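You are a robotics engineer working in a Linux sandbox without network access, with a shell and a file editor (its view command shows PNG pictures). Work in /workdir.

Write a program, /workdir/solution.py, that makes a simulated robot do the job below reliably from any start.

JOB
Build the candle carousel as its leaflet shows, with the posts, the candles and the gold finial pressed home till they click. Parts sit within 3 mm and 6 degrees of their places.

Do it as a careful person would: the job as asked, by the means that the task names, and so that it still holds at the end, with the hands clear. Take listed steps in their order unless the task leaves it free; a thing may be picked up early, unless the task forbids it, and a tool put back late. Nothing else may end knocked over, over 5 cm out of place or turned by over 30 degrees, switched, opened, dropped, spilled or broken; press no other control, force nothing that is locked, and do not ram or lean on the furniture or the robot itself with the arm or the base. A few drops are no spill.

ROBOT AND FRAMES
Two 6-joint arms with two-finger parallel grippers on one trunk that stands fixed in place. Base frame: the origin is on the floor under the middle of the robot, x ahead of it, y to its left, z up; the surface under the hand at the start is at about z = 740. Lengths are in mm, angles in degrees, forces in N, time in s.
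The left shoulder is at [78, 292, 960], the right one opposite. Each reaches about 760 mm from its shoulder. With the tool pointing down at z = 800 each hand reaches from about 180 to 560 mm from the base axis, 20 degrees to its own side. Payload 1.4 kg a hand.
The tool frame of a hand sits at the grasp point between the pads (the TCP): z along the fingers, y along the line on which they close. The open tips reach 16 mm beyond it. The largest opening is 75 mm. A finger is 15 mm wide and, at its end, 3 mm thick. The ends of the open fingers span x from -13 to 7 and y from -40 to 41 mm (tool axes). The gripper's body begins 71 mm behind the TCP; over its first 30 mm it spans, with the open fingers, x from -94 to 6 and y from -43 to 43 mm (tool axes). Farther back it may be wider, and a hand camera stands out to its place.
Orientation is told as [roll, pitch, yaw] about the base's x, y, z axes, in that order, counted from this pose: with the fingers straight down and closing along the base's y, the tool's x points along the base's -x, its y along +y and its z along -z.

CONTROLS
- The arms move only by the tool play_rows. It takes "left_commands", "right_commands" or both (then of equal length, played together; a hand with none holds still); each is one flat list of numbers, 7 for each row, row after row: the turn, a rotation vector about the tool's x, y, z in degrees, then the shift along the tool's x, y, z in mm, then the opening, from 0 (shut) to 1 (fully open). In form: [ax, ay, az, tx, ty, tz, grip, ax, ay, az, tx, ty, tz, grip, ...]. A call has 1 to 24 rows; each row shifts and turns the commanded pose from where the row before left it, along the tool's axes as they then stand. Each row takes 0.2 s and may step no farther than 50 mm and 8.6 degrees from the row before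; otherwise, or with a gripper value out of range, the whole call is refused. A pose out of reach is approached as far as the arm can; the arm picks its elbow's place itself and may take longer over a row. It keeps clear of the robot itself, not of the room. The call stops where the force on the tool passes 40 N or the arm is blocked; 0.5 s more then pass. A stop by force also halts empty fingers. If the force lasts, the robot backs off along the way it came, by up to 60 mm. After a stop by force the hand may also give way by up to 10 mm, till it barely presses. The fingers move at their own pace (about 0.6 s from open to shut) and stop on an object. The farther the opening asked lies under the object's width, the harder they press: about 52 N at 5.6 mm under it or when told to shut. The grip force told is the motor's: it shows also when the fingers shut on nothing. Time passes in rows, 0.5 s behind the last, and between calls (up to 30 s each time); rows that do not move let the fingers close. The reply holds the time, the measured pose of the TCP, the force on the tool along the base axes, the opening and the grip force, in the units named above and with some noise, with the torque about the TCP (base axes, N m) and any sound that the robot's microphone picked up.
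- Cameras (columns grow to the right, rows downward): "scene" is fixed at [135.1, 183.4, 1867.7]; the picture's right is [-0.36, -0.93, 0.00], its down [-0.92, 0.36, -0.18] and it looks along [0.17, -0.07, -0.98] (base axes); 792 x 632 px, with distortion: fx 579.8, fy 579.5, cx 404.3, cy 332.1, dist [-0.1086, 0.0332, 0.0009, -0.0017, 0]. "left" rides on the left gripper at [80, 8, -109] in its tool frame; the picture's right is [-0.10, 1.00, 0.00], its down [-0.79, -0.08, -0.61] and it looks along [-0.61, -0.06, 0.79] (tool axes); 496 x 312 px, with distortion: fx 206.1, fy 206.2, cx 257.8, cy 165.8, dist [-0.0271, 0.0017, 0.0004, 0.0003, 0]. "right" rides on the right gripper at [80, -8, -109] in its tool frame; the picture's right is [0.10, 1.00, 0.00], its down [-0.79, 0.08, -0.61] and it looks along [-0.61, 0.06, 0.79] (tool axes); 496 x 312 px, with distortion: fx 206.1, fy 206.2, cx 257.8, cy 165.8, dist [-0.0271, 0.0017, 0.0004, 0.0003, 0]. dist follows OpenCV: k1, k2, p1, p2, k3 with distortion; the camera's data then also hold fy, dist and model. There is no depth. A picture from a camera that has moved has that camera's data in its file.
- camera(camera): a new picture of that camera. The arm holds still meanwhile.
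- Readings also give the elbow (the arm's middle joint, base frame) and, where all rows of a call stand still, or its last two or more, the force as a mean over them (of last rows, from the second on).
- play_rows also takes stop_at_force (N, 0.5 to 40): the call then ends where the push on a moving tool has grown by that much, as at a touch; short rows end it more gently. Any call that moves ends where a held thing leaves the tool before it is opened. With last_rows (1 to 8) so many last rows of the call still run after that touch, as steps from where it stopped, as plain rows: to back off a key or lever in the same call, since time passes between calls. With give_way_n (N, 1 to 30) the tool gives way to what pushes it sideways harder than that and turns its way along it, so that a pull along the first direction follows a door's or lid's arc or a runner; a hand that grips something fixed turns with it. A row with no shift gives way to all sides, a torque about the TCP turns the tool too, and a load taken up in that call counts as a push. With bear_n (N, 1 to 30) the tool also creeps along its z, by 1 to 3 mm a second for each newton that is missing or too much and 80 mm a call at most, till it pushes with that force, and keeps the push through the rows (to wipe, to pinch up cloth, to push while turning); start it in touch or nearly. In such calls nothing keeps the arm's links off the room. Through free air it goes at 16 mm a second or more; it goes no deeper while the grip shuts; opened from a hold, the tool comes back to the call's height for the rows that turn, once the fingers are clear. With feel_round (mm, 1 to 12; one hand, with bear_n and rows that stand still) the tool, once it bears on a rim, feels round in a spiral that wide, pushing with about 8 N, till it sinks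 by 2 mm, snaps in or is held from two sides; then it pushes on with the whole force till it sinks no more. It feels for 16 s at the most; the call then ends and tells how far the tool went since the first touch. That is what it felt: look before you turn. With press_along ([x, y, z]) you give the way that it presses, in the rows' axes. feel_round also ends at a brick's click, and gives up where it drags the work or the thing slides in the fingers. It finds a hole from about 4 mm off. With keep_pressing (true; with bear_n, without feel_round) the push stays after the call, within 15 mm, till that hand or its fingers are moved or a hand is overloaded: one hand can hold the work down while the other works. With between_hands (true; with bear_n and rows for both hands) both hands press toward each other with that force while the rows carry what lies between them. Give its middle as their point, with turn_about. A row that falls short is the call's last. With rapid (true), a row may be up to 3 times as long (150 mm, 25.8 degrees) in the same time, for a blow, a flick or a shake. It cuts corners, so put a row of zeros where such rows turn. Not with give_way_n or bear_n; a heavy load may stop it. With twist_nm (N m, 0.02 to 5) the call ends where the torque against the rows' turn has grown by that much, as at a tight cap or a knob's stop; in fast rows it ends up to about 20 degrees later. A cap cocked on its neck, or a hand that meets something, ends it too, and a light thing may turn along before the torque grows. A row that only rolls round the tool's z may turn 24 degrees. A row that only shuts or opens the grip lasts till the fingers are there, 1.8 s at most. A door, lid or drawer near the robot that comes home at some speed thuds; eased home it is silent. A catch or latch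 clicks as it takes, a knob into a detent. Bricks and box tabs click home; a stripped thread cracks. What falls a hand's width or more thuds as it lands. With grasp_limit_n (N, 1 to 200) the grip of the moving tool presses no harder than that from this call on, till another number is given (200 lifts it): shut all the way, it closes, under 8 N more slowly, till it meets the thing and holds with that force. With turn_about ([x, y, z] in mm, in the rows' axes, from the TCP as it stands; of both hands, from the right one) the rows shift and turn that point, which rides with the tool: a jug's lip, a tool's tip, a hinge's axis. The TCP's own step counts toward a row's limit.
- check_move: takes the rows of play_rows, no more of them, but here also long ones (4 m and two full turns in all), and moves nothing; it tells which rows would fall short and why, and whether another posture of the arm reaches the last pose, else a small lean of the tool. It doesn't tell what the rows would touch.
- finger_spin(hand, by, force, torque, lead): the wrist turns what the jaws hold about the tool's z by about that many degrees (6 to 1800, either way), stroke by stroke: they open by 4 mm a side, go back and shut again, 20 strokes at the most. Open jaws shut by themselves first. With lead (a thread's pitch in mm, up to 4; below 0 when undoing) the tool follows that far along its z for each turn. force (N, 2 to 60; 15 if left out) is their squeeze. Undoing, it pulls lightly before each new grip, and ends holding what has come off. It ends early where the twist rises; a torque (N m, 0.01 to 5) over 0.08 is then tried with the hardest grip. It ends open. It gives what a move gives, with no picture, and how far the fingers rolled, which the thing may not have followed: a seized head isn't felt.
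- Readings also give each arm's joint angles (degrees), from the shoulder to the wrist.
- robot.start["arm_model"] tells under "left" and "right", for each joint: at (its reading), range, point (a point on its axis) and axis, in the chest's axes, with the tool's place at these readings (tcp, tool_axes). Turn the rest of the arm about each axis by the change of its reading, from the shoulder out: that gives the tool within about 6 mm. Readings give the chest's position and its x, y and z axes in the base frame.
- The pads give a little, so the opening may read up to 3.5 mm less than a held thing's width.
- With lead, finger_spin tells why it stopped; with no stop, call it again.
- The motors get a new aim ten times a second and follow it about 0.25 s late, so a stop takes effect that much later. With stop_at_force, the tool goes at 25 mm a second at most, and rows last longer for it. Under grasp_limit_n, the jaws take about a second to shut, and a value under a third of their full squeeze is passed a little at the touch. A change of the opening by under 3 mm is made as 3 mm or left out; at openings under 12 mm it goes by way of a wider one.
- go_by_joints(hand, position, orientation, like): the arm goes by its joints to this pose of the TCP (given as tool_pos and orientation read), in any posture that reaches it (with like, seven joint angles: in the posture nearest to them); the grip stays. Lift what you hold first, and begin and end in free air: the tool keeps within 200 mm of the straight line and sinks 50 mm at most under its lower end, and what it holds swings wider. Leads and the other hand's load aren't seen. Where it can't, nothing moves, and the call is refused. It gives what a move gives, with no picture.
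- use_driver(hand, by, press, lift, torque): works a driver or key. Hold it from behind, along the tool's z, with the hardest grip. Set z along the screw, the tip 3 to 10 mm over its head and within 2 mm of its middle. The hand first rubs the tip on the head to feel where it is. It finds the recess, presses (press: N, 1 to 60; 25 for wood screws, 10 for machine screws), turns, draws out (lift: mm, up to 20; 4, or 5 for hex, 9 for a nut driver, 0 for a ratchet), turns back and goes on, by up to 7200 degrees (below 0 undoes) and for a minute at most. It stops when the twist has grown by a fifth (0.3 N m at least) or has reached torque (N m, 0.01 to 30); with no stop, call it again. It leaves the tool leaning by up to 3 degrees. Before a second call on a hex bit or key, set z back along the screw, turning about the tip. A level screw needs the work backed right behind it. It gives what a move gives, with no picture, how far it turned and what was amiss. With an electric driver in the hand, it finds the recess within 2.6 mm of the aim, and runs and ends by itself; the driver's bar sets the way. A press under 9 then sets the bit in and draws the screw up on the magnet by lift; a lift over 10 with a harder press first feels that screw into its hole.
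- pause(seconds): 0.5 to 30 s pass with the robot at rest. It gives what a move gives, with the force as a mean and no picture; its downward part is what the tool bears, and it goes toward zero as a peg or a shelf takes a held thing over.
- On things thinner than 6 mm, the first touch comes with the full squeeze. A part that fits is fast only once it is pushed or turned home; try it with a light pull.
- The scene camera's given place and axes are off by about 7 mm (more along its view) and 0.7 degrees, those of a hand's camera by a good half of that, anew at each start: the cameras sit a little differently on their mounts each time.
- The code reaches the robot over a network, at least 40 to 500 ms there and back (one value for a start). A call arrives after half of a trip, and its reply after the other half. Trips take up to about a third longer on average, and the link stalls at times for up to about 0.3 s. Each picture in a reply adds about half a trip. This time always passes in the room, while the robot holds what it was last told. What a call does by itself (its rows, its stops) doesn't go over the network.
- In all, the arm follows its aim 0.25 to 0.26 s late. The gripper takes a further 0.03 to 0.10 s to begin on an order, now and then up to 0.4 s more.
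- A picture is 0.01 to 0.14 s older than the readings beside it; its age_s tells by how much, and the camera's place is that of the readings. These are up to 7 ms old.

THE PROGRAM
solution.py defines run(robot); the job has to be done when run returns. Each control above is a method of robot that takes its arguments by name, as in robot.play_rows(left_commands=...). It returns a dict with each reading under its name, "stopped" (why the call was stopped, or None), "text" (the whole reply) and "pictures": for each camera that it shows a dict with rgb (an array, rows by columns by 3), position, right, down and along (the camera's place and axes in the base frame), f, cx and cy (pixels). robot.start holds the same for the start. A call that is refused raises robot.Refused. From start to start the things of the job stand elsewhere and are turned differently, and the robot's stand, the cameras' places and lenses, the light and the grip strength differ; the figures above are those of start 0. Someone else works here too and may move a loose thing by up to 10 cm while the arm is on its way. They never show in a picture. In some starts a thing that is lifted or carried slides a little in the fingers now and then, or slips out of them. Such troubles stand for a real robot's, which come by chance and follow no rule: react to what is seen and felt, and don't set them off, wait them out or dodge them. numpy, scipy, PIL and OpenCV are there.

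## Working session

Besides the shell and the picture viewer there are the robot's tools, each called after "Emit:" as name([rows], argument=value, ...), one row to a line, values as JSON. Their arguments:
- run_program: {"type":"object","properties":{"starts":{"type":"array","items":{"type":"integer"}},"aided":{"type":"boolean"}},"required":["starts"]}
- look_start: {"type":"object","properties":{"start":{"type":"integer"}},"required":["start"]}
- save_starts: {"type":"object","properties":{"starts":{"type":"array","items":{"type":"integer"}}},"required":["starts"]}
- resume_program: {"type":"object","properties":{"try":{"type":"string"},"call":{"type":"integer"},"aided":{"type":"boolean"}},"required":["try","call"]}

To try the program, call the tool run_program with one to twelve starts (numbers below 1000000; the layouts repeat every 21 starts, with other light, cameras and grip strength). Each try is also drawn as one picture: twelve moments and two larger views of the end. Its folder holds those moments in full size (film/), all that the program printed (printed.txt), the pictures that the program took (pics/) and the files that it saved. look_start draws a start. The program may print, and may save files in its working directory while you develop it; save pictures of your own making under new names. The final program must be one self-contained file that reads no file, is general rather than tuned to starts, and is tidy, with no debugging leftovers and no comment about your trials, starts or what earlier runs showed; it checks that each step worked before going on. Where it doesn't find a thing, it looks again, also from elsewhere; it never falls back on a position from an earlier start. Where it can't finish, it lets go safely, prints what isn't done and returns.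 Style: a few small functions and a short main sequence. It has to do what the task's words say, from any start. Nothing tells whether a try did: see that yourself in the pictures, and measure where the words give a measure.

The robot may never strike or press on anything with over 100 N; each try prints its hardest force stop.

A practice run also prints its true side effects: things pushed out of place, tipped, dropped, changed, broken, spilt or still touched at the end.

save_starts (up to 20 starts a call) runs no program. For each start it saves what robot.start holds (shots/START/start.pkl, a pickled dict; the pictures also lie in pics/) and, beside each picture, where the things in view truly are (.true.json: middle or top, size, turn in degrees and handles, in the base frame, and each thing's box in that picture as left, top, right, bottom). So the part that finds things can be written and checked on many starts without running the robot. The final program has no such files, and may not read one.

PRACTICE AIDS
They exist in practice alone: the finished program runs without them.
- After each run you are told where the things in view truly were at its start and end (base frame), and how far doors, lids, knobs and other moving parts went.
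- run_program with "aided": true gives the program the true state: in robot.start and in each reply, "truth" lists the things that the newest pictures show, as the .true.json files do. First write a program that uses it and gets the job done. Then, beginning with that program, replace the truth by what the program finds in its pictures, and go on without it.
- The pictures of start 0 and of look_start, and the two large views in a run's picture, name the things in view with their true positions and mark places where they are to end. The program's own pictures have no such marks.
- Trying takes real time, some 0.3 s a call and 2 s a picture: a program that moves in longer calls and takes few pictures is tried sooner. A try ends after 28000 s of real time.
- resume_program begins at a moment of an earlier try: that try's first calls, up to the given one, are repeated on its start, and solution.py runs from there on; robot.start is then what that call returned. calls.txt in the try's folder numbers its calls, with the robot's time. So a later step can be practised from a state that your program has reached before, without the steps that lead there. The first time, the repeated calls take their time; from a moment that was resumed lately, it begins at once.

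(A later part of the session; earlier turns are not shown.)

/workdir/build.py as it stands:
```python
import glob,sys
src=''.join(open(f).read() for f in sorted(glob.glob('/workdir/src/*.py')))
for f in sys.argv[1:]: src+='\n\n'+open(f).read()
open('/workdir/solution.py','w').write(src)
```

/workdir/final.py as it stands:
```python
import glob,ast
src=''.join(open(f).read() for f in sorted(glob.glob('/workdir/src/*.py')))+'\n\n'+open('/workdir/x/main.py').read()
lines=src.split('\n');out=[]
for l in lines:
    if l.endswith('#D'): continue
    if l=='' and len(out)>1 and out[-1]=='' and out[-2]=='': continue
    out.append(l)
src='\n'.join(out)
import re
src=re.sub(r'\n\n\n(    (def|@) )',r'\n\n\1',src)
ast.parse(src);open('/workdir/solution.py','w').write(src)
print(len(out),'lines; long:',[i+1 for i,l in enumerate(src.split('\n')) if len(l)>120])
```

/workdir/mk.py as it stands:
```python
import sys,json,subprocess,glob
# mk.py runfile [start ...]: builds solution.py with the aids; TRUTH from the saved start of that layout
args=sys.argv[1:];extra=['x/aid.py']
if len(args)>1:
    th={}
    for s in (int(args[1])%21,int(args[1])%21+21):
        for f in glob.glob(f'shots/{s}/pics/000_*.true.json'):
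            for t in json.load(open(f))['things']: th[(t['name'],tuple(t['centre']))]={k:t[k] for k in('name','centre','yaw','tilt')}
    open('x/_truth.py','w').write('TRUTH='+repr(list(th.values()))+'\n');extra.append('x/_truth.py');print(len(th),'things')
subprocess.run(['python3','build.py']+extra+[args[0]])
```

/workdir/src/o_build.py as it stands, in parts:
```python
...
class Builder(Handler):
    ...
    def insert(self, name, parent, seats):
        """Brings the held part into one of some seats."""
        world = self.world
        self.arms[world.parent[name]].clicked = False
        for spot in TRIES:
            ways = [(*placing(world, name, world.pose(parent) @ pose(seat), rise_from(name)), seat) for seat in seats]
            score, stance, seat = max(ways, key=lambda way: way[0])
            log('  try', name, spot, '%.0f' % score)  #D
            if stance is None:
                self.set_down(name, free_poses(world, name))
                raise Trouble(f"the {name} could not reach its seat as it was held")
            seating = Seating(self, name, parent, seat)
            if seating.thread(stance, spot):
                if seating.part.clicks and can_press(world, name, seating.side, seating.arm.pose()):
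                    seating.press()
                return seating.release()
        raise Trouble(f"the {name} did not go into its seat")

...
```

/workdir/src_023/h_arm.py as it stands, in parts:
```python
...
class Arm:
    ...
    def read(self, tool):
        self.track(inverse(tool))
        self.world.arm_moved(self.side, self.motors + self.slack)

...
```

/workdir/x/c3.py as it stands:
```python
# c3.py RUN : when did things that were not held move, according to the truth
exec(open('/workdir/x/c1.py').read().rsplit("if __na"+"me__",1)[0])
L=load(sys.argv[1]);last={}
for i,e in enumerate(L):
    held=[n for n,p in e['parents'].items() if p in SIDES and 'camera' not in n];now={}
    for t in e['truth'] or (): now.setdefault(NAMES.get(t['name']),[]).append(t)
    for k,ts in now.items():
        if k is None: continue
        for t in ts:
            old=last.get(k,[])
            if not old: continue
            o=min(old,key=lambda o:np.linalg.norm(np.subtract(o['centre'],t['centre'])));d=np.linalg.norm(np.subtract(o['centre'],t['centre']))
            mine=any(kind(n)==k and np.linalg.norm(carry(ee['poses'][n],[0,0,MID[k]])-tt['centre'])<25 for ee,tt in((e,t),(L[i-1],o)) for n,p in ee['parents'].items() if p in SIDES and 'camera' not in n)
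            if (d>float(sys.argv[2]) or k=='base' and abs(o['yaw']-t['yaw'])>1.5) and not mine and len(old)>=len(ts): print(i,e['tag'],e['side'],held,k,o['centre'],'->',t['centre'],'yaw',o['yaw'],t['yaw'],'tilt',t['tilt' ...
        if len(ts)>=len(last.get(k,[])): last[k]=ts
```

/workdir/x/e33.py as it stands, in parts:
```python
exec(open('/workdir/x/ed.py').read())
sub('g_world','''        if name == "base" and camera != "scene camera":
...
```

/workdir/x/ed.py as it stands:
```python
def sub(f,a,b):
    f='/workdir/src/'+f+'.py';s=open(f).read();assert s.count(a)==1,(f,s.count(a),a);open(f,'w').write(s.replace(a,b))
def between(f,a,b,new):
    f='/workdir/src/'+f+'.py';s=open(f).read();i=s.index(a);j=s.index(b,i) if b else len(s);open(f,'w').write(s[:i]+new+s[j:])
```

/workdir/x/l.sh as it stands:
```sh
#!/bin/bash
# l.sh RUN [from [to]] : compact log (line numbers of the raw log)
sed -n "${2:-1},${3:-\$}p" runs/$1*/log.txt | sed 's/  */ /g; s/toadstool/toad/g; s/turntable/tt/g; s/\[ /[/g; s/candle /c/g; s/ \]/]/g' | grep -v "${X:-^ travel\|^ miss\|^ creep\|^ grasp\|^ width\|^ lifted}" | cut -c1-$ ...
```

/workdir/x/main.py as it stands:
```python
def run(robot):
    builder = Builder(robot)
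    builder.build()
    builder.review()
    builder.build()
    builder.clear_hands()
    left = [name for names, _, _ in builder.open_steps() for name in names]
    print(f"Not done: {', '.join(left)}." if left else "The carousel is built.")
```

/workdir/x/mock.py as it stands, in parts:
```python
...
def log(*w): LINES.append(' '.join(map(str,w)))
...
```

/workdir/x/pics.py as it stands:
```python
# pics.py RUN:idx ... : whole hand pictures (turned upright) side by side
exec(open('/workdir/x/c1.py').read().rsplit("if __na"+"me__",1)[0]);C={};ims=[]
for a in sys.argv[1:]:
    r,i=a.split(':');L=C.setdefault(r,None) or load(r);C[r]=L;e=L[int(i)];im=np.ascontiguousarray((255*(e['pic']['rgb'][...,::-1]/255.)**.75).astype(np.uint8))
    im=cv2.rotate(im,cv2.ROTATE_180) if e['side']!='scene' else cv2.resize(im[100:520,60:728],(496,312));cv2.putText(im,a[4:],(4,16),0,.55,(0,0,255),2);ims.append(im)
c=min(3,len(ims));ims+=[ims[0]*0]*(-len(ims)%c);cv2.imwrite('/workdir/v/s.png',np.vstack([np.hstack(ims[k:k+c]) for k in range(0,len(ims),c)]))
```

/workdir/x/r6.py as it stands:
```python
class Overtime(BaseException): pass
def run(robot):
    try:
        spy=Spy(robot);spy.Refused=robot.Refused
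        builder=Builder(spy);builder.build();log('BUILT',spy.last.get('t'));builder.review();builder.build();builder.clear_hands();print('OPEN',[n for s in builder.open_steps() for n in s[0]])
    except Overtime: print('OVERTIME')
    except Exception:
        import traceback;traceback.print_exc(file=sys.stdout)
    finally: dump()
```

```bash
cd /workdir && python3 - <<'E'
exec(open('/workdir/x/ed.py').read())
sub('o_build',"score, stance, seat = max(ways","_, stance, seat = max(ways")
sub('o_build',"log('  try', name, spot, '%.0f' % score)  #D","log('  try', name, spot, '%.0f' % _)  #D")
E
python3 mk.py x/r6.py; (python3 x/mock.py 0 1 2 3 4 5 6 7 8 9 10 > /tmp/m1.txt 2>&1 & python3 x/mock.py 11 12 13 14 15 16 17 18 19 20 > /tmp/m2.txt 2>&1; wait); cat /tmp/m1.txt /tmp/m2.txt | cut -c1-330
```

```text
0 22s cpu 608s sim ok spin -114.78688132958642 l 12|finial 101 r 100|finial regrip l 25
1 21s cpu 583s sim ok finial 102 l 84|finial regrip l 25
2 21s cpu 528s sim ok finial 106 l 70|finial regrip l 25
3 22s cpu 607s sim ok spin -151.68722304936327 r 16|finial 105 l 56|finial regrip l 25
4 24s cpu 597s sim ok spin 155.20871634324283 l 15|finial 78 l 56|finial regrip r 35
5 23s cpu 606s sim ok finial 103 l 62|finial regrip r 25
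6 23s cpu 542s sim ok spin 120.16650445445742 r 13|finial 102 r 84|finial regrip r 25
7 30s cpu 626s sim ok move base [  0. -20.   0.   0.   0.   0.]|spin -65.40954584561635 l 8|finial None|relay (np.float64(102.01758100741819), 'l', 115) [370.15 -50.15 749.27] [ 0.7 -0.7  0.1]|finial 104 r 62|finial regrip l 25
8 24s cpu 560s sim ok move base [ 0.  0.  0.  0.  0. 22.]|spin 147.75054284565857 l 16|relay (np.float64(105.64408939320575), 'l', 15) [400. 400. 740.] [0. 0. 1.]|finial 103 l 56|finial regrip l 25
9 22s cpu 570s sim ok finial 103 l 56|finial regrip r 25
10 33s cpu 588s sim ok spin 123.97735746628038 l 13|finial 68 l 84|finial regrip l 25
11 24s cpu 586s sim ok spin 151.43514519851536 l 16|finial 100 l 62|finial regrip l 25
12 29s cpu 636s sim ok spin -107.59978574127153 l 12|finial 66 l 45|relay (np.float64(95.08484888549953), 'l', 100) [390.15 -10.15 749.27] [ 0.7 -0.7  0.1]|finial 103 r 62|finial regrip l 25
13 21s cpu 612s sim ok spin 127.32472708231292 l 14|finial 106 l 84|finial regrip l 35
14 24s cpu 570s sim ok spin -98.78991093719857 l 11|finial 106 l 62|finial regrip l 25
15 30s cpu 633s sim ok move base [-20.   0.   0.   0.   0. -22.]|spin -106.5049943782698 l 12|finial 103 l 70|finial regrip l 35
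16 30s cpu 670s sim ok move base [-40.   0.   0.   0.   0.   0.]|spin -130.72684963768106 l 14|relay (np.float64(110.40989285138912), 'r', 25) [340.  -60.  739.2] [0. 0. 1.]|relay (np.float64(103.69124801097884), 'r', 25) [320. 140. 740.] [0. 0. 1.]|relay (np.float64(109.16494958733935), 'l', 25) [380. 180. 740.] [0. 0. 1.]|fini
17 23s cpu 615s sim ok move base [  0.   0.   0.   0.   0. -22.]|spin -131.01566683953953 r 12|relay (np.float64(107.59101609973763), 'l', 25) [360. -40. 740.] [0. 0. 1.]|finial 105 l 56|finial regrip r 35
18 22s cpu 582s sim ok finial 106 l 56|finial regrip l 25
19 24s cpu 569s sim ok move base [ 0.  0.  0.  0.  0. 22.]|finial 99 l 56|finial regrip l 25
20 25s cpu 598s sim ok move base [-20. -20.   0.   0.   0.   0.]|spin -80.5027892595008 l 9|finial 106 r 70|finial regrip l 25
```

```bash
cd /workdir && rm -rf src_024 && cp -r src src_024 && python3 mk.py x/r6.py
```

```text
(no output)
```

Emit:
run_program(starts=[220,201,205,218,206,204,217,214,210,212,208,215], aided=true)

```text
start 220: the program ran to its end; ended at 906 s after 513 calls; force stops 0; side effects: none; picture: runs/024_start220/film.png
truly, at the start (base frame, mm): carousel base middle [489.0, 42.0, 768.0], turned -104.0 degrees; carousel turntable middle [549.0, 316.0, 829.0], turned -85.0 degrees; wooden fir tree middle [276.0, 287.0, 771.0], turned -102.0 degrees; wooden toadstool middle [441.0, 286.0, 763.0], turned -62.0 degrees; wooden toadstool middle [416.0, 223.0, 763.0], turned -4.0 degrees; green bridge middle [290.0, 150.0, 747.0], turned -65.0 degrees; carousel fan wheel middle [441.0, -206.0, 752.0], turned -167.0 degrees; turned post middle [629.0, -200.0, 818.0], turned -93.0 degrees; turned post middle [626.0, -260.0, 818.0], turned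 -93.0 degrees; red carousel candle middle [573.0, -137.0, 778.0], turned -93.0 degrees; red carousel candle middle [569.0, -197.0, 778.0], turned -93.0 degrees; red carousel candle middle [566.0, -257.0, 778.0], turned -93.0 degrees; red carousel candle middle [633.0, -140.0, 778.0], turned -93.0 degrees; gold finial middle [577.0, 216.0, 751.0], turned 51.0 degrees
truly, at the end (base frame, mm): carousel base middle [489.0, 42.0, 768.0], turned -104.0 degrees; carousel turntable middle [489.0, 42.0, 855.0], turned -111.0 degrees; wooden fir tree middle [495.0, 10.0, 805.0], turned -100.0 degrees; wooden toadstool middle [515.0, 63.0, 797.0], turned -162.0 degrees; wooden toadstool middle [459.0, 54.0, 797.0], turned -29.0 degrees; green bridge middle [490.0, 43.0, 897.0], turned -104.0 degrees; carousel fan wheel middle [490.0, 42.0, 923.0], turned -141.0 degrees; turned post middle [508.0, 118.0, 833.0], turned -93.0 degrees; turned post middle [471.0, -34.0, 833.0], turned -73.0 degrees; red carousel candle middle [443.0, 113.0, 793.0], turned -33.0 degrees; red carousel candle middle [536.0, -29.0, 793.0], turned -93.0 degrees; red carousel candle middle [564.0, 83.0, 793.0], turned -31.0 degrees; red carousel candle middle [415.0, 1.0, 793.0], turned -52.0 degrees; gold finial middle [489.0, 42.0, 953.0], turned -111.0 degrees
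OPEN []

start 201: the program ran to its end; ended at 1004 s after 464 calls; force stops 0; side effects: none; picture: runs/024_start201/film.png
truly, at the start (base frame, mm): carousel base middle [460.0, 135.0, 768.0], turned -83.0 degrees; carousel turntable middle [555.0, 373.0, 829.0], turned 95.0 degrees; wooden fir tree middle [279.0, 329.0, 771.0], turned -99.0 degrees; wooden toadstool middle [401.0, 458.0, 763.0], turned 164.0 degrees; wooden toadstool middle [343.0, 474.0, 763.0], turned 66.0 degrees; green bridge middle [265.0, 152.0, 747.0], turned -60.0 degrees; carousel fan wheel middle [347.0, -111.0, 752.0], turned -8.0 degrees; turned post middle [592.0, -107.0, 818.0], turned -88.0 degrees; turned post middle [594.0, -167.0, 818.0], turned -88.0 degrees; red carousel candle middle [530.0, -49.0, 778.0], turned -88.0 degrees; red carousel candle middle [532.0, -109.0, 778.0], turned -88.0 degrees; red carousel candle middle [534.0, -169.0, 778.0], turned -88.0 degrees; red carousel candle middle [590.0, -47.0, 778.0], turned -88.0 degrees; gold finial middle [372.0, 298.0, 751.0], turned 80.0 degrees; carousel leaflet middle [746.0, 150.0, 873.0], turned -87.0 degrees
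truly, at the end (base frame, mm): carousel base middle [460.0, 135.0, 768.0], turned -83.0 degrees; carousel turntable middle [460.0, 135.0, 855.0], turned 52.0 degrees; wooden fir tree middle [486.0, 115.0, 805.0], turned -78.0 degrees; wooden toadstool middle [429.0, 122.0, 797.0], turned 137.0 degrees; wooden toadstool middle [464.0, 168.0, 797.0], turned -16.0 degrees; green bridge middle [461.0, 134.0, 897.0], turned -83.0 degrees; carousel fan wheel middle [459.0, 135.0, 923.0], turned 37.0 degrees; turned post middle [450.0, 212.0, 833.0], turned -68.0 degrees; turned post middle [469.0, 58.0, 833.0], turned -69.0 degrees; red carousel candle middle [528.0, 85.0, 793.0], turned -129.0 degrees; red carousel candle middle [514.0, 200.0, 793.0], turned -139.0 degrees; red carousel candle middle [405.0, 70.0, 793.0], turned -30.0 degrees; red carousel candle middle [391.0, 185.0, 793.0], turned -79.0 degrees; gold finial middle [460.0, 135.0, 953.0], turned -146.0 degrees
the turntable is not where it was
OPEN []

start 205: the program ran to its end; ended at 1072 s after 497 calls; force stops 0; side effects: none; picture: runs/024_start205/film.png
truly, at the start (base frame, mm): carousel base middle [540.0, 27.0, 768.0], turned 96.0 degrees; carousel turntable middle [490.0, 220.0, 829.0], turned 96.0 degrees; wooden fir tree middle [351.0, 268.0, 771.0], turned 29.0 degrees; wooden toadstool middle [556.0, 340.0, 763.0], turned 58.0 degrees; wooden toadstool middle [367.0, 185.0, 763.0], turned -140.0 degrees; green bridge middle [412.0, -222.0, 747.0], turned 87.0 degrees; carousel fan wheel middle [291.0, -260.0, 752.0], turned 76.0 degrees; turned post middle [601.0, -227.0, 818.0], turned -81.0 degrees; turned post middle [611.0, -286.0, 818.0], turned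 -81.0 degrees; red carousel candle middle [533.0, -177.0, 778.0], turned -81.0 degrees; red carousel candle middle [542.0, -236.0, 778.0], turned -81.0 degrees; red carousel candle middle [552.0, -296.0, 778.0], turned -81.0 degrees; red carousel candle middle [592.0, -168.0, 778.0], turned -81.0 degrees; gold finial middle [277.0, 16.0, 751.0], turned 36.0 degrees; drilled storage block middle [572.0, -232.0, 751.0], turned -81.0 degrees
truly, at the end (base frame, mm): carousel base middle [526.0, 27.0, 768.0], turned 96.0 degrees; carousel turntable middle [526.0, 28.0, 855.0], turned -36.0 degrees; wooden fir tree middle [506.0, 2.0, 805.0], turned -2.0 degrees; wooden toadstool middle [559.0, 25.0, 797.0], turned -111.0 degrees; wooden toadstool middle [512.0, 58.0, 797.0], turned 79.0 degrees; green bridge middle [526.0, 27.0, 897.0], turned 96.0 degrees; carousel fan wheel middle [526.0, 28.0, 923.0], turned 118.0 degrees; turned post middle [517.0, 105.0, 833.0], turned -61.0 degrees; turned post middle [534.0, -50.0, 833.0], turned -50.0 degrees; red carousel candle middle [594.0, -23.0, 793.0], turned -109.0 degrees; red carousel candle middle [470.0, -37.0, 793.0], turned -20.0 degrees; red carousel candle middle [457.0, 78.0, 793.0], turned -28.0 degrees; red carousel candle middle [581.0, 92.0, 793.0], turned -132.0 degrees; gold finial middle [526.0, 28.0, 953.0], turned 151.0 degrees
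the bridge is not where it was
the left hand did not arrive
OPEN []

start 218: the program ran to its end; ended at 1008 s after 410 calls; force stops 0; side effects: none; picture: runs/024_start218/film.png
truly, at the start (base frame, mm): carousel base middle [499.0, 221.0, 768.0], turned -82.0 degrees; carousel turntable middle [538.0, 420.0, 829.0], turned 12.0 degrees; wooden fir tree middle [420.0, 427.0, 771.0], turned 120.0 degrees; wooden toadstool middle [344.0, 188.0, 763.0], turned 28.0 degrees; wooden toadstool middle [431.0, 526.0, 763.0], turned 151.0 degrees; green bridge middle [307.0, 52.0, 747.0], turned 0.0 degrees; carousel fan wheel middle [315.0, -88.0, 752.0], turned -121.0 degrees; turned post middle [546.0, -44.0, 818.0], turned -105.0 degrees; turned post middle [531.0, -102.0, 818.0], turned -105.0 degrees; red carousel candle middle [504.0, 30.0, 778.0], turned -105.0 degrees; red carousel candle middle [488.0, -28.0, 778.0], turned -105.0 degrees; red carousel candle middle [473.0, -86.0, 778.0], turned -105.0 degrees; red carousel candle middle [562.0, 14.0, 778.0], turned -105.0 degrees; gold finial middle [278.0, 382.0, 751.0], turned 92.0 degrees; drilled storage block middle [517.0, -36.0, 751.0], turned -105.0 degrees; carousel leaflet middle [762.0, 277.0, 873.0], turned -94.0 degrees
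truly, at the end (base frame, mm): carousel base middle [499.0, 221.0, 768.0], turned -80.0 degrees; carousel turntable middle [498.0, 221.0, 855.0], turned -149.0 degrees; wooden fir tree middle [482.0, 192.0, 805.0], turned 133.0 degrees; wooden toadstool middle [481.0, 249.0, 797.0], turned -115.0 degrees; wooden toadstool middle [531.0, 222.0, 797.0], turned -41.0 degrees; green bridge middle [307.0, 52.0, 747.0], turned 0.0 degrees; carousel fan wheel middle [315.0, -88.0, 752.0], turned -121.0 degrees; turned post middle [647.0, 209.0, 749.0], turned 2.0 degrees; turned post middle [464.0, 166.0, 778.0], turned 65.0 degrees; red carousel candle middle [503.0, 30.0, 778.0], turned -105.0 degrees; red carousel candle middle [487.0, -28.0, 778.0], turned -105.0 degrees; red carousel candle middle [472.0, -86.0, 778.0], turned -105.0 degrees; red carousel candle middle [561.0, 14.0, 778.0], turned -105.0 degrees; gold finial middle [278.0, 382.0, 751.0], turned 92.0 degrees
the base is not where it was
the post 2 does not sit right
the post 2 is not where it was
the post 1 does not show in its seat
the post 1 does not sit right
no hand can take the post 2 to its seat
the post 1 does not show in its seat
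no hand can take the post 1 to its seat
no hand can take the post 1 to its seat
no hand can take the post 1 to its seat
no hand can take the post 1 to its seat
no hand can take the post 1 to its seat
OPEN ['post 1', 'post 2', 'candle 1', 'candle 2', 'candle 3', 'candle 4', 'bridge', 'fan', 'finial']

start 206: the program ran to its end; ended at 659 s after 332 calls; force stops 0; side effects: none; picture: runs/024_start206/film.png
truly, at the start (base frame, mm): carousel base middle [560.0, -60.0, 768.0], turned 89.0 degrees; carousel turntable middle [599.0, 223.0, 829.0], turned 95.0 degrees; wooden fir tree middle [532.0, 101.0, 771.0], turned -19.0 degrees; wooden toadstool middle [397.0, -155.0, 763.0], turned 120.0 degrees; wooden toadstool middle [451.0, 101.0, 763.0], turned -71.0 degrees; green bridge middle [381.0, 8.0, 747.0], turned 101.0 degrees; carousel fan wheel middle [394.0, -314.0, 752.0], turned 132.0 degrees; turned post middle [599.0, -321.0, 818.0], turned -89.0 degrees; turned post middle [600.0, -381.0, 818.0], turned -89.0 degrees; red carousel candle middle [539.0, -262.0, 778.0], turned -89.0 degrees; red carousel candle middle [539.0, -322.0, 778.0], turned -89.0 degrees; red carousel candle middle [540.0, -382.0, 778.0], turned -89.0 degrees; red carousel candle middle [599.0, -261.0, 778.0], turned -89.0 degrees; gold finial middle [451.0, 197.0, 751.0], turned -118.0 degrees; drilled storage block middle [569.0, -322.0, 751.0], turned -89.0 degrees
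truly, at the end (base frame, mm): carousel base middle [547.0, -59.0, 768.0], turned 84.0 degrees; carousel turntable middle [547.0, -58.0, 855.0], turned -65.0 degrees; wooden fir tree middle [518.0, -72.0, 805.0], turned -33.0 degrees; wooden toadstool middle [550.0, -26.0, 797.0], turned 3.0 degrees; wooden toadstool middle [574.0, -77.0, 797.0], turned 125.0 degrees; green bridge middle [381.0, 8.0, 747.0], turned 101.0 degrees; carousel fan wheel middle [394.0, -314.0, 752.0], turned 132.0 degrees; turned post middle [538.0, -136.0, 833.0], turned -60.0 degrees; turned post middle [555.0, 19.0, 833.0], turned -69.0 degrees; red carousel candle middle [537.0, -262.0, 778.0], turned -90.0 degrees; red carousel candle middle [537.0, -322.0, 778.0], turned -90.0 degrees; red carousel candle middle [614.0, -8.0, 794.0], turned -12.0 degrees; red carousel candle middle [597.0, -262.0, 778.0], turned -90.0 degrees; gold finial middle [451.0, 197.0, 751.0], turned -118.0 degrees
the base is not where it was
no hand can press the candle 1
no hand can press the candle 1
no hand can press the candle 1
no hand can press the candle 1
no hand can press the candle 1
no hand can press the candle 1
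no hand can press the candle 1
no hand can press the candle 1
no hand can press the candle 1
no hand can press the candle 1
no hand can press the candle 1
OPEN ['candle 1', 'candle 2', 'candle 3', 'candle 4', 'bridge', 'fan', 'finial']

start 204: the program ran to its end; ended at 882 s after 487 calls; force stops 0; side effects: none; picture: runs/024_start204/film.png
truly, at the start (base frame, mm): carousel base middle [530.0, 78.0, 768.0], turned -101.0 degrees; carousel turntable middle [475.0, 316.0, 829.0], turned 86.0 degrees; wooden fir tree middle [301.0, 323.0, 771.0], turned 51.0 degrees; wooden toadstool middle [472.0, 466.0, 763.0], turned 161.0 degrees; wooden toadstool middle [336.0, 249.0, 763.0], turned -119.0 degrees; green bridge middle [318.0, 99.0, 747.0], turned 77.0 degrees; carousel fan wheel middle [364.0, -225.0, 752.0], turned -40.0 degrees; turned post middle [598.0, -190.0, 818.0], turned -106.0 degrees; turned post middle [580.0, -247.0, 818.0], turned -106.0 degrees; red carousel candle middle [557.0, -115.0, 778.0], turned -106.0 degrees; red carousel candle middle [540.0, -173.0, 778.0], turned -106.0 degrees; red carousel candle middle [523.0, -230.0, 778.0], turned -106.0 degrees; red carousel candle middle [615.0, -132.0, 778.0], turned -106.0 degrees; gold finial middle [390.0, 299.0, 751.0], turned 95.0 degrees
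truly, at the end (base frame, mm): carousel base middle [506.0, 78.0, 768.0], turned -97.0 degrees; carousel turntable middle [506.0, 78.0, 855.0], turned -46.0 degrees; wooden fir tree middle [481.0, 55.0, 805.0], turned 24.0 degrees; wooden toadstool middle [537.0, 69.0, 797.0], turned -37.0 degrees; wooden toadstool middle [498.0, 110.0, 797.0], turned 97.0 degrees; green bridge middle [506.0, 78.0, 897.0], turned 83.0 degrees; carousel fan wheel middle [506.0, 78.0, 923.0], turned 21.0 degrees; turned post middle [496.0, 1.0, 833.0], turned -107.0 degrees; turned post middle [515.0, 156.0, 833.0], turned -86.0 degrees; red carousel candle middle [574.0, 128.0, 793.0], turned -157.0 degrees; red carousel candle middle [451.0, 143.0, 793.0], turned -88.0 degrees; red carousel candle middle [560.0, 13.0, 793.0], turned -25.0 degrees; red carousel candle middle [437.0, 28.0, 793.0], turned -68.0 degrees; gold finial middle [506.0, 78.0, 953.0], turned 156.0 degrees
OPEN []

start 217: the program ran to its end; ended at 961 s after 521 calls; force stops 0; side effects: none; picture: runs/024_start217/film.png
truly, at the start (base frame, mm): carousel base middle [483.0, 98.0, 768.0], turned -96.0 degrees; carousel turntable middle [451.0, 311.0, 829.0], turned 166.0 degrees; wooden fir tree middle [313.0, 406.0, 771.0], turned -97.0 degrees; wooden toadstool middle [416.0, 430.0, 763.0], turned 121.0 degrees; wooden toadstool middle [593.0, 378.0, 763.0], turned -158.0 degrees; green bridge middle [299.0, 229.0, 747.0], turned 103.0 degrees; carousel fan wheel middle [357.0, -118.0, 752.0], turned 75.0 degrees; turned post middle [585.0, -160.0, 818.0], turned -95.0 degrees; turned post middle [580.0, -219.0, 818.0], turned -95.0 degrees; red carousel candle middle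 [531.0, -94.0, 778.0], turned -95.0 degrees; red carousel candle middle [526.0, -154.0, 778.0], turned -95.0 degrees; red carousel candle middle [520.0, -214.0, 778.0], turned -95.0 degrees; red carousel candle middle [591.0, -100.0, 778.0], turned -95.0 degrees; gold finial middle [631.0, 272.0, 751.0], turned -157.0 degrees
truly, at the end (base frame, mm): carousel base middle [472.0, 99.0, 768.0], turned -98.0 degrees; carousel turntable middle [472.0, 100.0, 855.0], turned 79.0 degrees; wooden fir tree middle [450.0, 75.0, 805.0], turned -56.0 degrees; wooden toadstool middle [461.0, 131.0, 797.0], turned 24.0 degrees; wooden toadstool middle [504.0, 94.0, 797.0], turned 36.0 degrees; green bridge middle [472.0, 100.0, 897.0], turned 82.0 degrees; carousel fan wheel middle [471.0, 100.0, 923.0], turned 84.0 degrees; turned post middle [461.0, 22.0, 833.0], turned -86.0 degrees; turned post middle [482.0, 177.0, 833.0], turned -86.0 degrees; red carousel candle middle [418.0, 165.0, 793.0], turned -87.0 degrees; red carousel candle middle [525.0, 33.0, 793.0], turned -37.0 degrees; red carousel candle middle [541.0, 148.0, 793.0], turned -28.0 degrees; red carousel candle middle [402.0, 51.0, 793.0], turned -56.0 degrees; gold finial middle [472.0, 100.0, 953.0], turned -149.0 degrees
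OPEN []

start 214: the program ran to its end; ended at 936 s after 540 calls; force stops 0; side effects: none; picture: runs/024_start214/film.png
truly, at the start (base frame, mm): carousel base middle [494.0, 31.0, 768.0], turned 92.0 degrees; carousel turntable middle [520.0, 276.0, 829.0], turned 113.0 degrees; wooden fir tree middle [386.0, 446.0, 771.0], turned -102.0 degrees; wooden toadstool middle [264.0, 272.0, 763.0], turned -86.0 degrees; wooden toadstool middle [383.0, 285.0, 763.0], turned -166.0 degrees; green bridge middle [324.0, 111.0, 747.0], turned 101.0 degrees; carousel fan wheel middle [321.0, -298.0, 752.0], turned -132.0 degrees; turned post middle [557.0, -189.0, 818.0], turned -96.0 degrees; turned post middle [551.0, -249.0, 818.0], turned -96.0 degrees; red carousel candle middle [503.0, -124.0, 778.0], turned -96.0 degrees; red carousel candle middle [497.0, -183.0, 778.0], turned -96.0 degrees; red carousel candle middle [491.0, -243.0, 778.0], turned -96.0 degrees; red carousel candle middle [563.0, -130.0, 778.0], turned -96.0 degrees; gold finial middle [248.0, 364.0, 751.0], turned -29.0 degrees; drilled storage block middle [527.0, -186.0, 751.0], turned -96.0 degrees
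truly, at the end (base frame, mm): carousel base middle [494.0, 31.0, 768.0], turned 92.0 degrees; carousel turntable middle [494.0, 31.0, 855.0], turned -145.0 degrees; wooden fir tree middle [475.0, 58.0, 805.0], turned 180.0 degrees; wooden toadstool middle [480.0, 1.0, 797.0], turned -107.0 degrees; green bridge middle [495.0, 30.0, 897.0], turned 92.0 degrees; carousel fan wheel middle [494.0, 31.0, 923.0], turned -107.0 degrees; turned post middle [497.0, -47.0, 833.0], turned -76.0 degrees; turned post middle [491.0, 109.0, 833.0], turned -85.0 degrees; red carousel candle middle [554.0, 91.0, 793.0], turned -156.0 degrees; red carousel candle middle [434.0, -29.0, 793.0], turned -36.0 degrees; red carousel candle middle [558.0, -24.0, 793.0], turned -85.0 degrees; red carousel candle middle [430.0, 87.0, 793.0], turned -66.0 degrees; gold finial middle [246.0, 359.0, 751.0], turned -103.0 degrees
the left hand did not arrive
the fingers did not get round the finial
the fingers did not get round the finial
the left hand did not arrive
the left hand did not arrive
the left hand did not arrive
the left hand did not arrive
the left hand did not arrive
the left hand did not arrive
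the left hand did not arrive
the left hand did not arrive
the left hand did not arrive
the left hand did not arrive
the left hand did not arrive
the left hand did not arrive
the left hand did not arrive
the left hand did not arrive
the left hand did not arrive
the left hand did not arrive
the left hand did not arrive
the left hand did not arrive
the left hand did not arrive
OPEN ['finial']

start 210: the program ran to its end; ended at 931 s after 438 calls; force stops 0; side effects: none; picture: runs/024_start210/film.png
truly, at the start (base frame, mm): carousel base middle [457.0, 194.0, 768.0], turned -178.0 degrees; carousel turntable middle [489.0, 493.0, 829.0], turned 116.0 degrees; wooden fir tree middle [321.0, 339.0, 771.0], turned 141.0 degrees; wooden toadstool middle [285.0, 429.0, 763.0], turned 177.0 degrees; wooden toadstool middle [362.0, 598.0, 763.0], turned 77.0 degrees; green bridge middle [224.0, 244.0, 747.0], turned -84.0 degrees; carousel fan wheel middle [348.0, -160.0, 752.0], turned -65.0 degrees; turned post middle [565.0, -36.0, 818.0], turned -86.0 degrees; turned post middle [570.0, -96.0, 818.0], turned -86.0 degrees; red carousel candle middle [501.0, 19.0, 778.0], turned -86.0 degrees; red carousel candle middle [505.0, -41.0, 778.0], turned -86.0 degrees; red carousel candle middle [510.0, -101.0, 778.0], turned -86.0 degrees; red carousel candle middle [560.0, 24.0, 778.0], turned -86.0 degrees; gold finial middle [302.0, 144.0, 751.0], turned -91.0 degrees; drilled storage block middle [535.0, -39.0, 751.0], turned -86.0 degrees
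truly, at the end (base frame, mm): carousel base middle [457.0, 193.0, 768.0], turned -178.0 degrees; carousel turntable middle [457.0, 194.0, 855.0], turned -32.0 degrees; wooden fir tree middle [440.0, 165.0, 805.0], turned -159.0 degrees; wooden toadstool middle [441.0, 222.0, 797.0], turned 110.0 degrees; wooden toadstool middle [489.0, 192.0, 797.0], turned -130.0 degrees; green bridge middle [457.0, 193.0, 897.0], turned 2.0 degrees; carousel fan wheel middle [456.0, 194.0, 923.0], turned 14.0 degrees; turned post middle [534.0, 196.0, 833.0], turned -116.0 degrees; turned post middle [379.0, 191.0, 833.0], turned -55.0 degrees; red carousel candle middle [396.0, 253.0, 793.0], turned -67.0 degrees; red carousel candle middle [517.0, 133.0, 793.0], turned -47.0 degrees; red carousel candle middle [401.0, 129.0, 793.0], turned -75.0 degrees; red carousel candle middle [512.0, 257.0, 793.0], turned -54.0 degrees; gold finial middle [457.0, 194.0, 953.0], turned -152.0 degrees
OPEN []

start 212: the program ran to its end; ended at 929 s after 462 calls; force stops 0; side effects: none; picture: runs/024_start212/film.png
truly, at the start (base frame, mm): carousel base middle [489.0, 36.0, 768.0], turned -93.0 degrees; carousel turntable middle [562.0, 237.0, 829.0], turned -68.0 degrees; wooden fir tree middle [382.0, 192.0, 771.0], turned -48.0 degrees; wooden toadstool middle [385.0, 447.0, 763.0], turned -74.0 degrees; wooden toadstool middle [597.0, 373.0, 763.0], turned 144.0 degrees; green bridge middle [306.0, 27.0, 747.0], turned 107.0 degrees; carousel fan wheel middle [372.0, -201.0, 752.0], turned -33.0 degrees; turned post middle [596.0, -223.0, 818.0], turned -82.0 degrees; turned post middle [605.0, -282.0, 818.0], turned -82.0 degrees; red carousel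 candle middle [528.0, -172.0, 778.0], turned -82.0 degrees; red carousel candle middle [537.0, -232.0, 778.0], turned -82.0 degrees; red carousel candle middle [546.0, -291.0, 778.0], turned -82.0 degrees; red carousel candle middle [588.0, -164.0, 778.0], turned -82.0 degrees; gold finial middle [311.0, 339.0, 751.0], turned 166.0 degrees; drilled storage block middle [567.0, -227.0, 751.0], turned -82.0 degrees
truly, at the end (base frame, mm): carousel base middle [489.0, 36.0, 768.0], turned -93.0 degrees; carousel turntable middle [489.0, 36.0, 855.0], turned -90.0 degrees; wooden fir tree middle [506.0, 7.0, 805.0], turned -40.0 degrees; wooden toadstool middle [506.0, 64.0, 797.0], turned 62.0 degrees; wooden toadstool middle [456.0, 35.0, 797.0], turned 125.0 degrees; green bridge middle [489.0, 35.0, 897.0], turned 87.0 degrees; carousel fan wheel middle [489.0, 36.0, 923.0], turned -7.0 degrees; turned post middle [484.0, -42.0, 833.0], turned -83.0 degrees; turned post middle [493.0, 114.0, 833.0], turned -51.0 degrees; red carousel candle middle [554.0, 90.0, 793.0], turned -132.0 degrees; red carousel candle middle [430.0, 97.0, 793.0], turned -63.0 degrees; red carousel candle middle [424.0, -18.0, 793.0], turned -19.0 degrees; red carousel candle middle [547.0, -25.0, 793.0], turned -83.0 degrees; gold finial middle [489.0, 36.0, 953.0], turned 148.0 degrees
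the toadstool 2 is not between the fingers
no hand can take the toadstool 2 to its seat
the toadstool 2 is not where it was
the toadstool 2 could not reach its seat as it was held
OPEN []

start 208: the program ran to its end; ended at 827 s after 442 calls; force stops 0; side effects: none; picture: runs/024_start208/film.png
truly, at the start (base frame, mm): carousel base middle [453.0, 197.0, 768.0], turned -88.0 degrees; carousel turntable middle [490.0, 395.0, 829.0], turned 31.0 degrees; wooden fir tree middle [297.0, 225.0, 771.0], turned 42.0 degrees; wooden toadstool middle [384.0, 403.0, 763.0], turned 178.0 degrees; wooden toadstool middle [332.0, 467.0, 763.0], turned -172.0 degrees; green bridge middle [225.0, 70.0, 747.0], turned 81.0 degrees; carousel fan wheel middle [380.0, -181.0, 752.0], turned 167.0 degrees; turned post middle [584.0, -51.0, 818.0], turned -95.0 degrees; turned post middle [580.0, -111.0, 818.0], turned -95.0 degrees; red carousel candle middle [529.0, 13.0, 778.0], turned -95.0 degrees; red carousel candle middle [525.0, -46.0, 778.0], turned -95.0 degrees; red carousel candle middle [520.0, -106.0, 778.0], turned -95.0 degrees; red carousel candle middle [589.0, 9.0, 778.0], turned -95.0 degrees; gold finial middle [227.0, 534.0, 751.0], turned 1.0 degrees; carousel leaflet middle [718.0, 297.0, 873.0], turned -89.0 degrees
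truly, at the end (base frame, mm): carousel base middle [438.0, 181.0, 768.0], turned -83.0 degrees; carousel turntable middle [438.0, 181.0, 855.0], turned 131.0 degrees; wooden fir tree middle [462.0, 202.0, 805.0], turned -176.0 degrees; wooden toadstool middle [444.0, 149.0, 797.0], turned -98.0 degrees; wooden toadstool middle [407.0, 191.0, 797.0], turned 109.0 degrees; green bridge middle [439.0, 180.0, 897.0], turned 97.0 degrees; carousel fan wheel middle [438.0, 181.0, 923.0], turned -178.0 degrees; turned post middle [428.0, 258.0, 833.0], turned -75.0 degrees; turned post middle [447.0, 103.0, 833.0], turned -65.0 degrees; red carousel candle middle [506.0, 131.0, 793.0], turned -54.0 degrees; red carousel candle middle [492.0, 246.0, 793.0], turned -64.0 degrees; red carousel candle middle [383.0, 116.0, 793.0], turned -43.0 degrees; red carousel candle middle [369.0, 231.0, 793.0], turned -83.0 degrees; gold finial middle [438.0, 181.0, 953.0], turned 148.0 degrees
OPEN []

start 215: the program ran to its end; ended at 1010 s after 483 calls; force stops 0; side effects: none; picture: runs/024_start215/film.png
truly, at the start (base frame, mm): carousel base middle [457.0, 0.0, 768.0], turned 112.0 degrees; carousel turntable middle [310.0, 332.0, 829.0], turned 39.0 degrees; wooden fir tree middle [250.0, 209.0, 771.0], turned -13.0 degrees; wooden toadstool middle [492.0, 209.0, 763.0], turned -4.0 degrees; wooden toadstool middle [566.0, 231.0, 763.0], turned 109.0 degrees; green bridge middle [227.0, 41.0, 747.0], turned -84.0 degrees; carousel fan wheel middle [318.0, -373.0, 752.0], turned 81.0 degrees; turned post middle [529.0, -256.0, 818.0], turned -87.0 degrees; turned post middle [532.0, -316.0, 818.0], turned -87.0 degrees; red carousel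 candle middle [465.0, -200.0, 778.0], turned -87.0 degrees; red carousel candle middle [469.0, -259.0, 778.0], turned -87.0 degrees; red carousel candle middle [472.0, -319.0, 778.0], turned -87.0 degrees; red carousel candle middle [525.0, -196.0, 778.0], turned -87.0 degrees; gold finial middle [310.0, 192.0, 751.0], turned -108.0 degrees; drilled storage block middle [499.0, -258.0, 751.0], turned -87.0 degrees
truly, at the end (base frame, mm): carousel base middle [430.0, -16.0, 768.0], turned 124.0 degrees; carousel turntable middle [429.0, -16.0, 855.0], turned 23.0 degrees; wooden fir tree middle [449.0, 10.0, 805.0], turned -12.0 degrees; wooden toadstool middle [397.0, -12.0, 797.0], turned -19.0 degrees; wooden toadstool middle [442.0, -46.0, 797.0], turned 109.0 degrees; green bridge middle [429.0, -17.0, 897.0], turned -56.0 degrees; carousel fan wheel middle [430.0, -16.0, 923.0], turned 96.0 degrees; turned post middle [386.0, 49.0, 833.0], turned -48.0 degrees; turned post middle [473.0, -81.0, 833.0], turned -27.0 degrees; red carousel candle middle [513.0, -30.0, 793.0], turned -57.0 degrees; red carousel candle middle [346.0, -2.0, 793.0], turned -39.0 degrees; red carousel candle middle [410.0, -99.0, 793.0], turned -57.0 degrees; red carousel candle middle [449.0, 67.0, 793.0], turned -87.0 degrees; gold finial middle [429.0, -16.0, 953.0], turned 145.0 degrees
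the base is not where it was
the base is not where it was
the fingers did not get round the finial
the fingers did not get round the finial
OPEN []
```

```bash
cd /workdir
grep -n "TROUBLE\|SLIPPED\|MISS\|^relay\|^move\|^post" runs/024_start218/log.txt | cut -c1-130 | head -30; python3 x/c3.py 024_start218 6 | cut -c1-140 | tail -14
```

```text
54:move base [ 0.  0.  0. -0. -0. 22.]
91:TROUBLE the base is not where it was 
231:post 2 106 left 35 t 423.7
266:TROUBLE the post 2 does not sit right 
278:TROUBLE the post 2 is not where it was 
290:post 1 104 right 45 t 563.1
318:post 1 regrip left 25
336:TROUBLE the post 1 does not show in its seat 
343:post 1 regrip left 35
360:TROUBLE the post 1 does not sit right 
371:post 2 None t 749.5
372:TROUBLE no hand can take the post 2 to its seat 
377:post 1 regrip left 15
394:TROUBLE the post 1 does not show in its seat 
407:post 1 None t 838.0
408:TROUBLE no hand can take the post 1 to its seat 
421:post 1 None t 881.7
422:TROUBLE no hand can take the post 1 to its seat 
433:post 1 None t 918.8
434:TROUBLE no hand can take the post 1 to its seat 
445:post 1 None t 955.0
446:TROUBLE no hand can take the post 1 to its seat 
457:post 1 None t 992.5
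458:TROUBLE no hand can take the post 1 to its seat 
8 look left [] base [499.0, 221.0, 768.0] -> [499.0, 221.0, 768.0] yaw -82.0 -80.0 tilt 0
46 look left [] toadstool [477.0, 245.0, 797.0] -> [485.0, 251.0, 797.0] yaw 91.0 -122.0 tilt 0
46 look left [] toadstool [490.0, 189.0, 797.0] -> [531.0, 217.0, 797.0] yaw 18.0 -48.0 tilt 0
85 look left [] post [422.0, 202.0, 833.0] -> [464.0, 166.0, 778.0] yaw -76.0 66.0 tilt 83
91 look left [] post [572.0, 235.0, 833.0] -> [569.0, 229.0, 833.0] yaw -126.0 -126.0 tilt 0
102 look left [] post [569.0, 229.0, 833.0] -> [647.0, 209.0, 749.0] yaw -126.0 2.0 tilt 90
```

```bash
cd /workdir && W=190 x/l.sh 024_start218 231 336 | cut -c1-190
```

```text
post 2 106 left 35 t 423.7
 look 58 block 0.99 0.7/0.1, post 1 0.91 0.1/0.0, post 2 0.82 0.1/0.1
 look 59 block 1.00 0.9/0.1, post 1 0.92 0.1/0.0, post 2 0.83 0.1/0.1
 look 60 post 2 0.80 0.7/0.7
 in hand [1.16 0.24 -0.35 -0.23 0.49 0.17]
 try post 2 (0, 0) 72
 look 61 base 0.45 0.0/0.0, tt 0.83 0.9/0.1, toad 1 0.11 0.0/0.0, toad 2 0.63 1.5/0.6, tree 0.95 0.9/0.6, post 2 0.82 0.0/0.0
 look 62 base 0.46 0.6/0.0, tt 0.89 0.4/0.2, toad 1 0.78 1.0/0.2, toad 2 0.74 0.1/0.0, tree 0.89 0.1/0.1, post 2 0.80 0.0/0.0
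 look 63 base 0.42 0.0/0.0, tt 0.82 0.5/0.0, toad 1 0.81 0.3/0.0, toad 2 0.61 0.2/0.1, tree 0.98 0.1/0.0, post 2 0.81 0.0/0.0
 hover [1.36 -0.26 19.16] tilt 0.4 F [-0. -0. 1.] t 461.5 
 look 64 base 0.46 0.3/0.0, tt 0.86 0.2/0.0, toad 1 0.85 0.3/0.0, toad 2 0.62 0.1/0.0, tree 0.88 0.0/0.0, post 2 0.79 0.0/0.0
 drop [-2.47 -0.18 9.06] tilt 0.6 F [-2. -1. 1.] t 464.8 
 sink [-0.26 -0.58 5.59] tilt 0.1 F [0. 0. 1.] t 466.9 
 sink [0.02 -0.31 -1.18] tilt 0.1 F [0. -1. 3.] t 468.6 
 look 65 base 0.42 0.0/0.0, tt 0.86 0.4/0.0, toad 1 0.86 0.1/0.0, toad 2 0.65 0.0/0.0, tree 0.94 0.0/0.0, post 2 0.77 0.0/0.0
 in [-0.12 -0.4 -0.12] tilt 0.1 F [1. -2. -0.] t 469.9 
 press 8 [-2.79 0.24 -1.89] tilt 0.5 F [-1. -0. 7.] t 473.0 
 press 15 [-3.13 1.04 -3.5] tilt 0.6 F [-3. -0. 13.] t 474.7 
 press 22 [-3.57 1.35 -4.2] tilt 0.7 F [-1. 0. 19.] t 476.4 
 press 28 [-4.46 1.8 -5.82] tilt 0.9 F [-3. 0. 23.] t 478.1 
 press 34 [-8.02 2.55 -12.24] tilt 1.7 F [-3. -0. 28.] t 479.8 
 ASTRAY stopped in row 4 (left hand): the arm was blocked; the commanded pose is now the measured one stopped in row 4 (left hand): the arm was blocked; the commanded pose is now the measure
 press 40 [-1.75 -4.8 -0.8] tilt 1.1 F [-2. -0. 0.] t 482.8 
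 look 66 base 0.44 0.0/0.0, tt 0.84 0.6/0.0, toad 1 0.91 0.2/0.0, toad 2 0.67 0.0/0.0, tree 0.96 0.0/0.0, post 2 0.85 4.9/4.7
 seated post 2 [3.43 3.16 0.5 0.34 0.25 -0.03] clicked False True
TROUBLE the post 2 does not sit right 
 survey left 67 base 0.67, block 0.98, fan 0.71, bridge 0.92, post 2 0.81, tt 0.79, post 1 0.92, c1 0.96, c2 1.00, c3 1.00, toad 1 0.19, toad 2 0.24, tree 0.26
 spin of tt 7 0.79 next 0.24
 spin of tt 0 0.79 next 0.24
 spin of tt 0 0.79 next 0.23
 survey scene 68 base 0.59, block 0.93, fan 0.96, bridge 0.99, post 2 0.35, tt 0.58, post 1 0.57, c1 0.84, c2 0.79, c3 0.85, c4 0.74, toad 1 0.93, toad 2 0.95, tree 0.86
 search post 2 0.41 None [173.68 264.42 748.69]
 survey scene 69 base 0.58, block 0.93, fan 0.96, bridge 0.99, post 2 0.70, tt 0.58, post 1 0.55, c1 0.84, c2 0.79, c3 0.85, c4 0.74, toad 1 0.93, toad 2 1.00, tree 0.89
 survey right 70 finial 0.69
 search post 2 0.19 None [169.56 414.18 748.77]
TROUBLE the post 2 is not where it was 
 survey right 71 finial 0.62
 search post 2 0.18 None [182.8 353.98 750.85]
 survey scene 72 base 0.63, block 0.92, fan 0.95, bridge 0.99, finial 0.79, tt 0.59, post 1 0.56, c1 0.85, c2 0.78, c3 0.85, c4 0.74, toad 1 0.93, toad 2 0.95, tree 0.89
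 search post 2 0.33 None [172.38 -259.96 749.2]
 survey scene 73 base 0.63, block 0.92, fan 0.94, bridge 0.99, finial 0.82, tt 0.59, post 1 0.57, c1 0.85, c2 0.78, c3 0.85, c4 0.74, toad 1 0.93, toad 2 1.00, tree 0.86
 search post 2 0.34 None [172.45 -259.54 749.88]
 survey right 74 base 0.41, block 1.00, bridge 0.98, finial 0.83, tt 0.56, toad 1 0.64, tree 0.89
 search base 0.39 None [502.04 220.37 768.43]
 search post 2 0.56 base [578.78 236.25 831.27]
post 1 104 right 45 t 563.1
 look 75 block 0.92 1.2/0.0, post 1 0.84 0.5/0.1
 look 76 block 0.98 0.6/0.0, post 1 0.81 0.2/0.1
 look 77 post 1 0.75 1.0/1.0
 in hand [-1.11 0.68 1.45 -0.26 -0.68 0.26]
 try post 1 (0, 0) 74
 look 78 base 0.69 0.5/0.2, tt 0.78 0.3/0.0, post 2 0.78 0.8/0.6, toad 1 0.10 0.0/0.0, toad 2 0.52 0.1/0.1, tree 0.07 0.0/0.0, post 1 0.72 0.1/0.1
 hover [0.46 0.78 17.76] tilt 0.2 F [-0. 0. 0.] t 592.9 
 look 79 base 0.64 0.6/0.0, tt 0.79 0.1/0.0, post 2 0.85 0.4/0.3, toad 1 0.48 0.2/0.0, toad 2 0.49 0.1/0.0, tree 0.06 0.0/0.0, post 1 0.71 0.0/0.0
 drop [-1.48 0.46 7.26] tilt 0.3 F [-6. -8. -0.] t 596.1 
 sink [-2.28 0.41 0.07] tilt 0.2 F [1. 2. 1.] t 597.8 
 sink [2.82 0.42 0.4] tilt 0.5 F [-2. -2. 0.] t 599.4 
 look 80 base 0.59 0.5/0.1, tt 0.79 0.1/0.0, post 2 0.90 0.4/0.2, toad 1 0.29 0.0/0.0, tree 0.09 0.0/0.0, post 1 0.67 0.0/0.0
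 in [1.48 0.99 0.17] tilt 0.2 F [-3. -2. -0.] t 600.7 
 press 8 [-1.03 0.63 -2.8] tilt 0.3 F [-2. -3. 7.] t 603.8 
 press 15 [-2.36 0.78 -4.22] tilt 0.5 F [-0. -1. 13.] t 605.4 
 ASTRAY stopped in row 4 (right hand): the arm was blocked; the commanded pose is now the measured one stopped in row 4 (right hand): the arm was blocked; the commanded pose is now the measu
 press 22 [2.4 1.07 -0.17] tilt 0.4 F [-1. -1. -0.] t 608.7 
 look 81 base 0.83 1.0/0.1, tt 0.81 0.2/0.0, post 2 0.76 0.4/0.3, toad 1 0.10 0.0/0.0, toad 2 0.18 0.0/0.0, tree 0.05 0.0/0.0, post 1 0.81 1.0/1.0
 seated post 1 [0.7 -0.6 -0.56 0.05 -0.13 -0.] clicked False True
 survey scene 82 base 0.77, block 0.91, fan 0.94, bridge 1.00, finial 0.82, tt 0.64, post 2 0.58, c1 0.84, c2 0.79, c3 0.80, c4 0.74, toad 1 0.50, toad 2 0.14
post 1 regrip left 25
 look 83 base 0.58 1.1/0.0, tt 0.87 0.3/0.0, post 2 0.96 0.6/0.4, toad 1 0.19 0.0/0.0, toad 2 0.11 0.0/0.0, tree 0.52 0.1/0.0, post 1 0.78 0.4/0.4
 look 84 base 0.57 0.5/0.1, tt 0.90 0.1/0.0, post 2 0.93 0.4/0.2, toad 1 0.18 0.0/0.0, toad 2 0.25 0.0/0.0, tree 0.25 0.0/0.0, post 1 0.79 0.2/0.1
 press 8 [-1.03 -1.14 -1.35] tilt 0.7 F [1. -0. 8.] t 645.8 
 press 15 [-1.78 -0.39 -2.29] tilt 0.8 F [-1. 1. 11.] t 647.5 
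 press 22 [-2.1 -0.83 -2.83] tilt 0.7 F [0. 1. 19.] t 649.1 
 press 28 [-2.84 -1.2 -4.7] tilt 0.7 F [-4. 2. 24.] t 650.8 
 press 34 [-3.73 -0.56 -6.54] tilt 1.0 F [-3. 2. 26.] t 652.5 
 press 40 [31.85 -3.84 -8.83] tilt 5.2 F [-2. 0. 24.] t 654.2 
 press 45 [50.67 -3.64 -13.04] tilt 8.1 F [1. -1. 17.] t 656.0 
 press 50 [62.07 -4.9 -16.34] tilt 10.2 F [3. -1. 15.] t 657.7 
 look 85 base 0.81 1.2/1.3, tt 0.81 0.5/0.0, post 2 0.20 0.0/0.0, toad 1 0.79 0.2/0.0, toad 2 0.91 0.0/0.0, post 1 0.11 0.0/0.0
 seated post 1 [0. 0. 0. -0. -0. -0.] clicked False False
TROUBLE the post 1 does not show in its seat 
```

```bash
cd /workdir && python3 x/c1.py 024_start218 base,post_2 68 78 | cut -c1-170; python3 x/pics.py 024_start218:72 024_start218:74 024_start218:76 024_start218:77 024_start218:85 024_start218:88
```

```text
68 base [2.8 0.7 0.6] [499.0, 221.0, 768.0] y-80 t0 | post [-376.1 -134.3  -84.2] [572.0, 235.0, 833.0] y-126 t0
69 base [2.8 0.6 0.6] [499.0, 221.0, 768.0] y-80 t0 | post [-377.3 -131.4  -84.6] [572.0, 235.0, 833.0] y-126 t0
70 base [-2.3 -1.7  0.6] [499.0, 221.0, 768.0] y-80 t0
71 base [-2.3 -1.7  0.6] [499.0, 221.0, 768.0] y-80 t0
72 base [2.8 0.6 0.6] [499.0, 221.0, 768.0] y-80 t0
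73 base [2.8 0.6 0.6] [499.0, 221.0, 768.0] y-80 t0
74 base [-0.3 -3.1 -0.1] [499.0, 221.0, 768.0] y-80 t0 | post [ 2.1 -6.6 -1.7] [572.0, 235.0, 833.0] y-126 t0
75 base [ 2.5 -1.9 -0.1] [499.0, 221.0, 768.0] y-80 t0 | post [ 6.7 -1.6 -1.7] [572.0, 235.0, 833.0] y-126 t0
76 base [ 2.5 -1.9 -0.1] [499.0, 221.0, 768.0] y-80 t0 | post [ 6.7 -1.5 -1.7] [572.0, 235.0, 833.0] y-126 t0
77 base [ 2.5 -1.9 -0.1] [499.0, 221.0, 768.0] y-80 t0 | post [ 6.7 -1.6 -1.7] [572.0, 235.0, 833.0] y-126 t0
78 base [ 1.1 -2.8  0. ] [499.0, 221.0, 768.0] y-80 t0 | post [ 4.6 -4.7 -1.4] [572.0, 235.0, 833.0] y-126 t0
```

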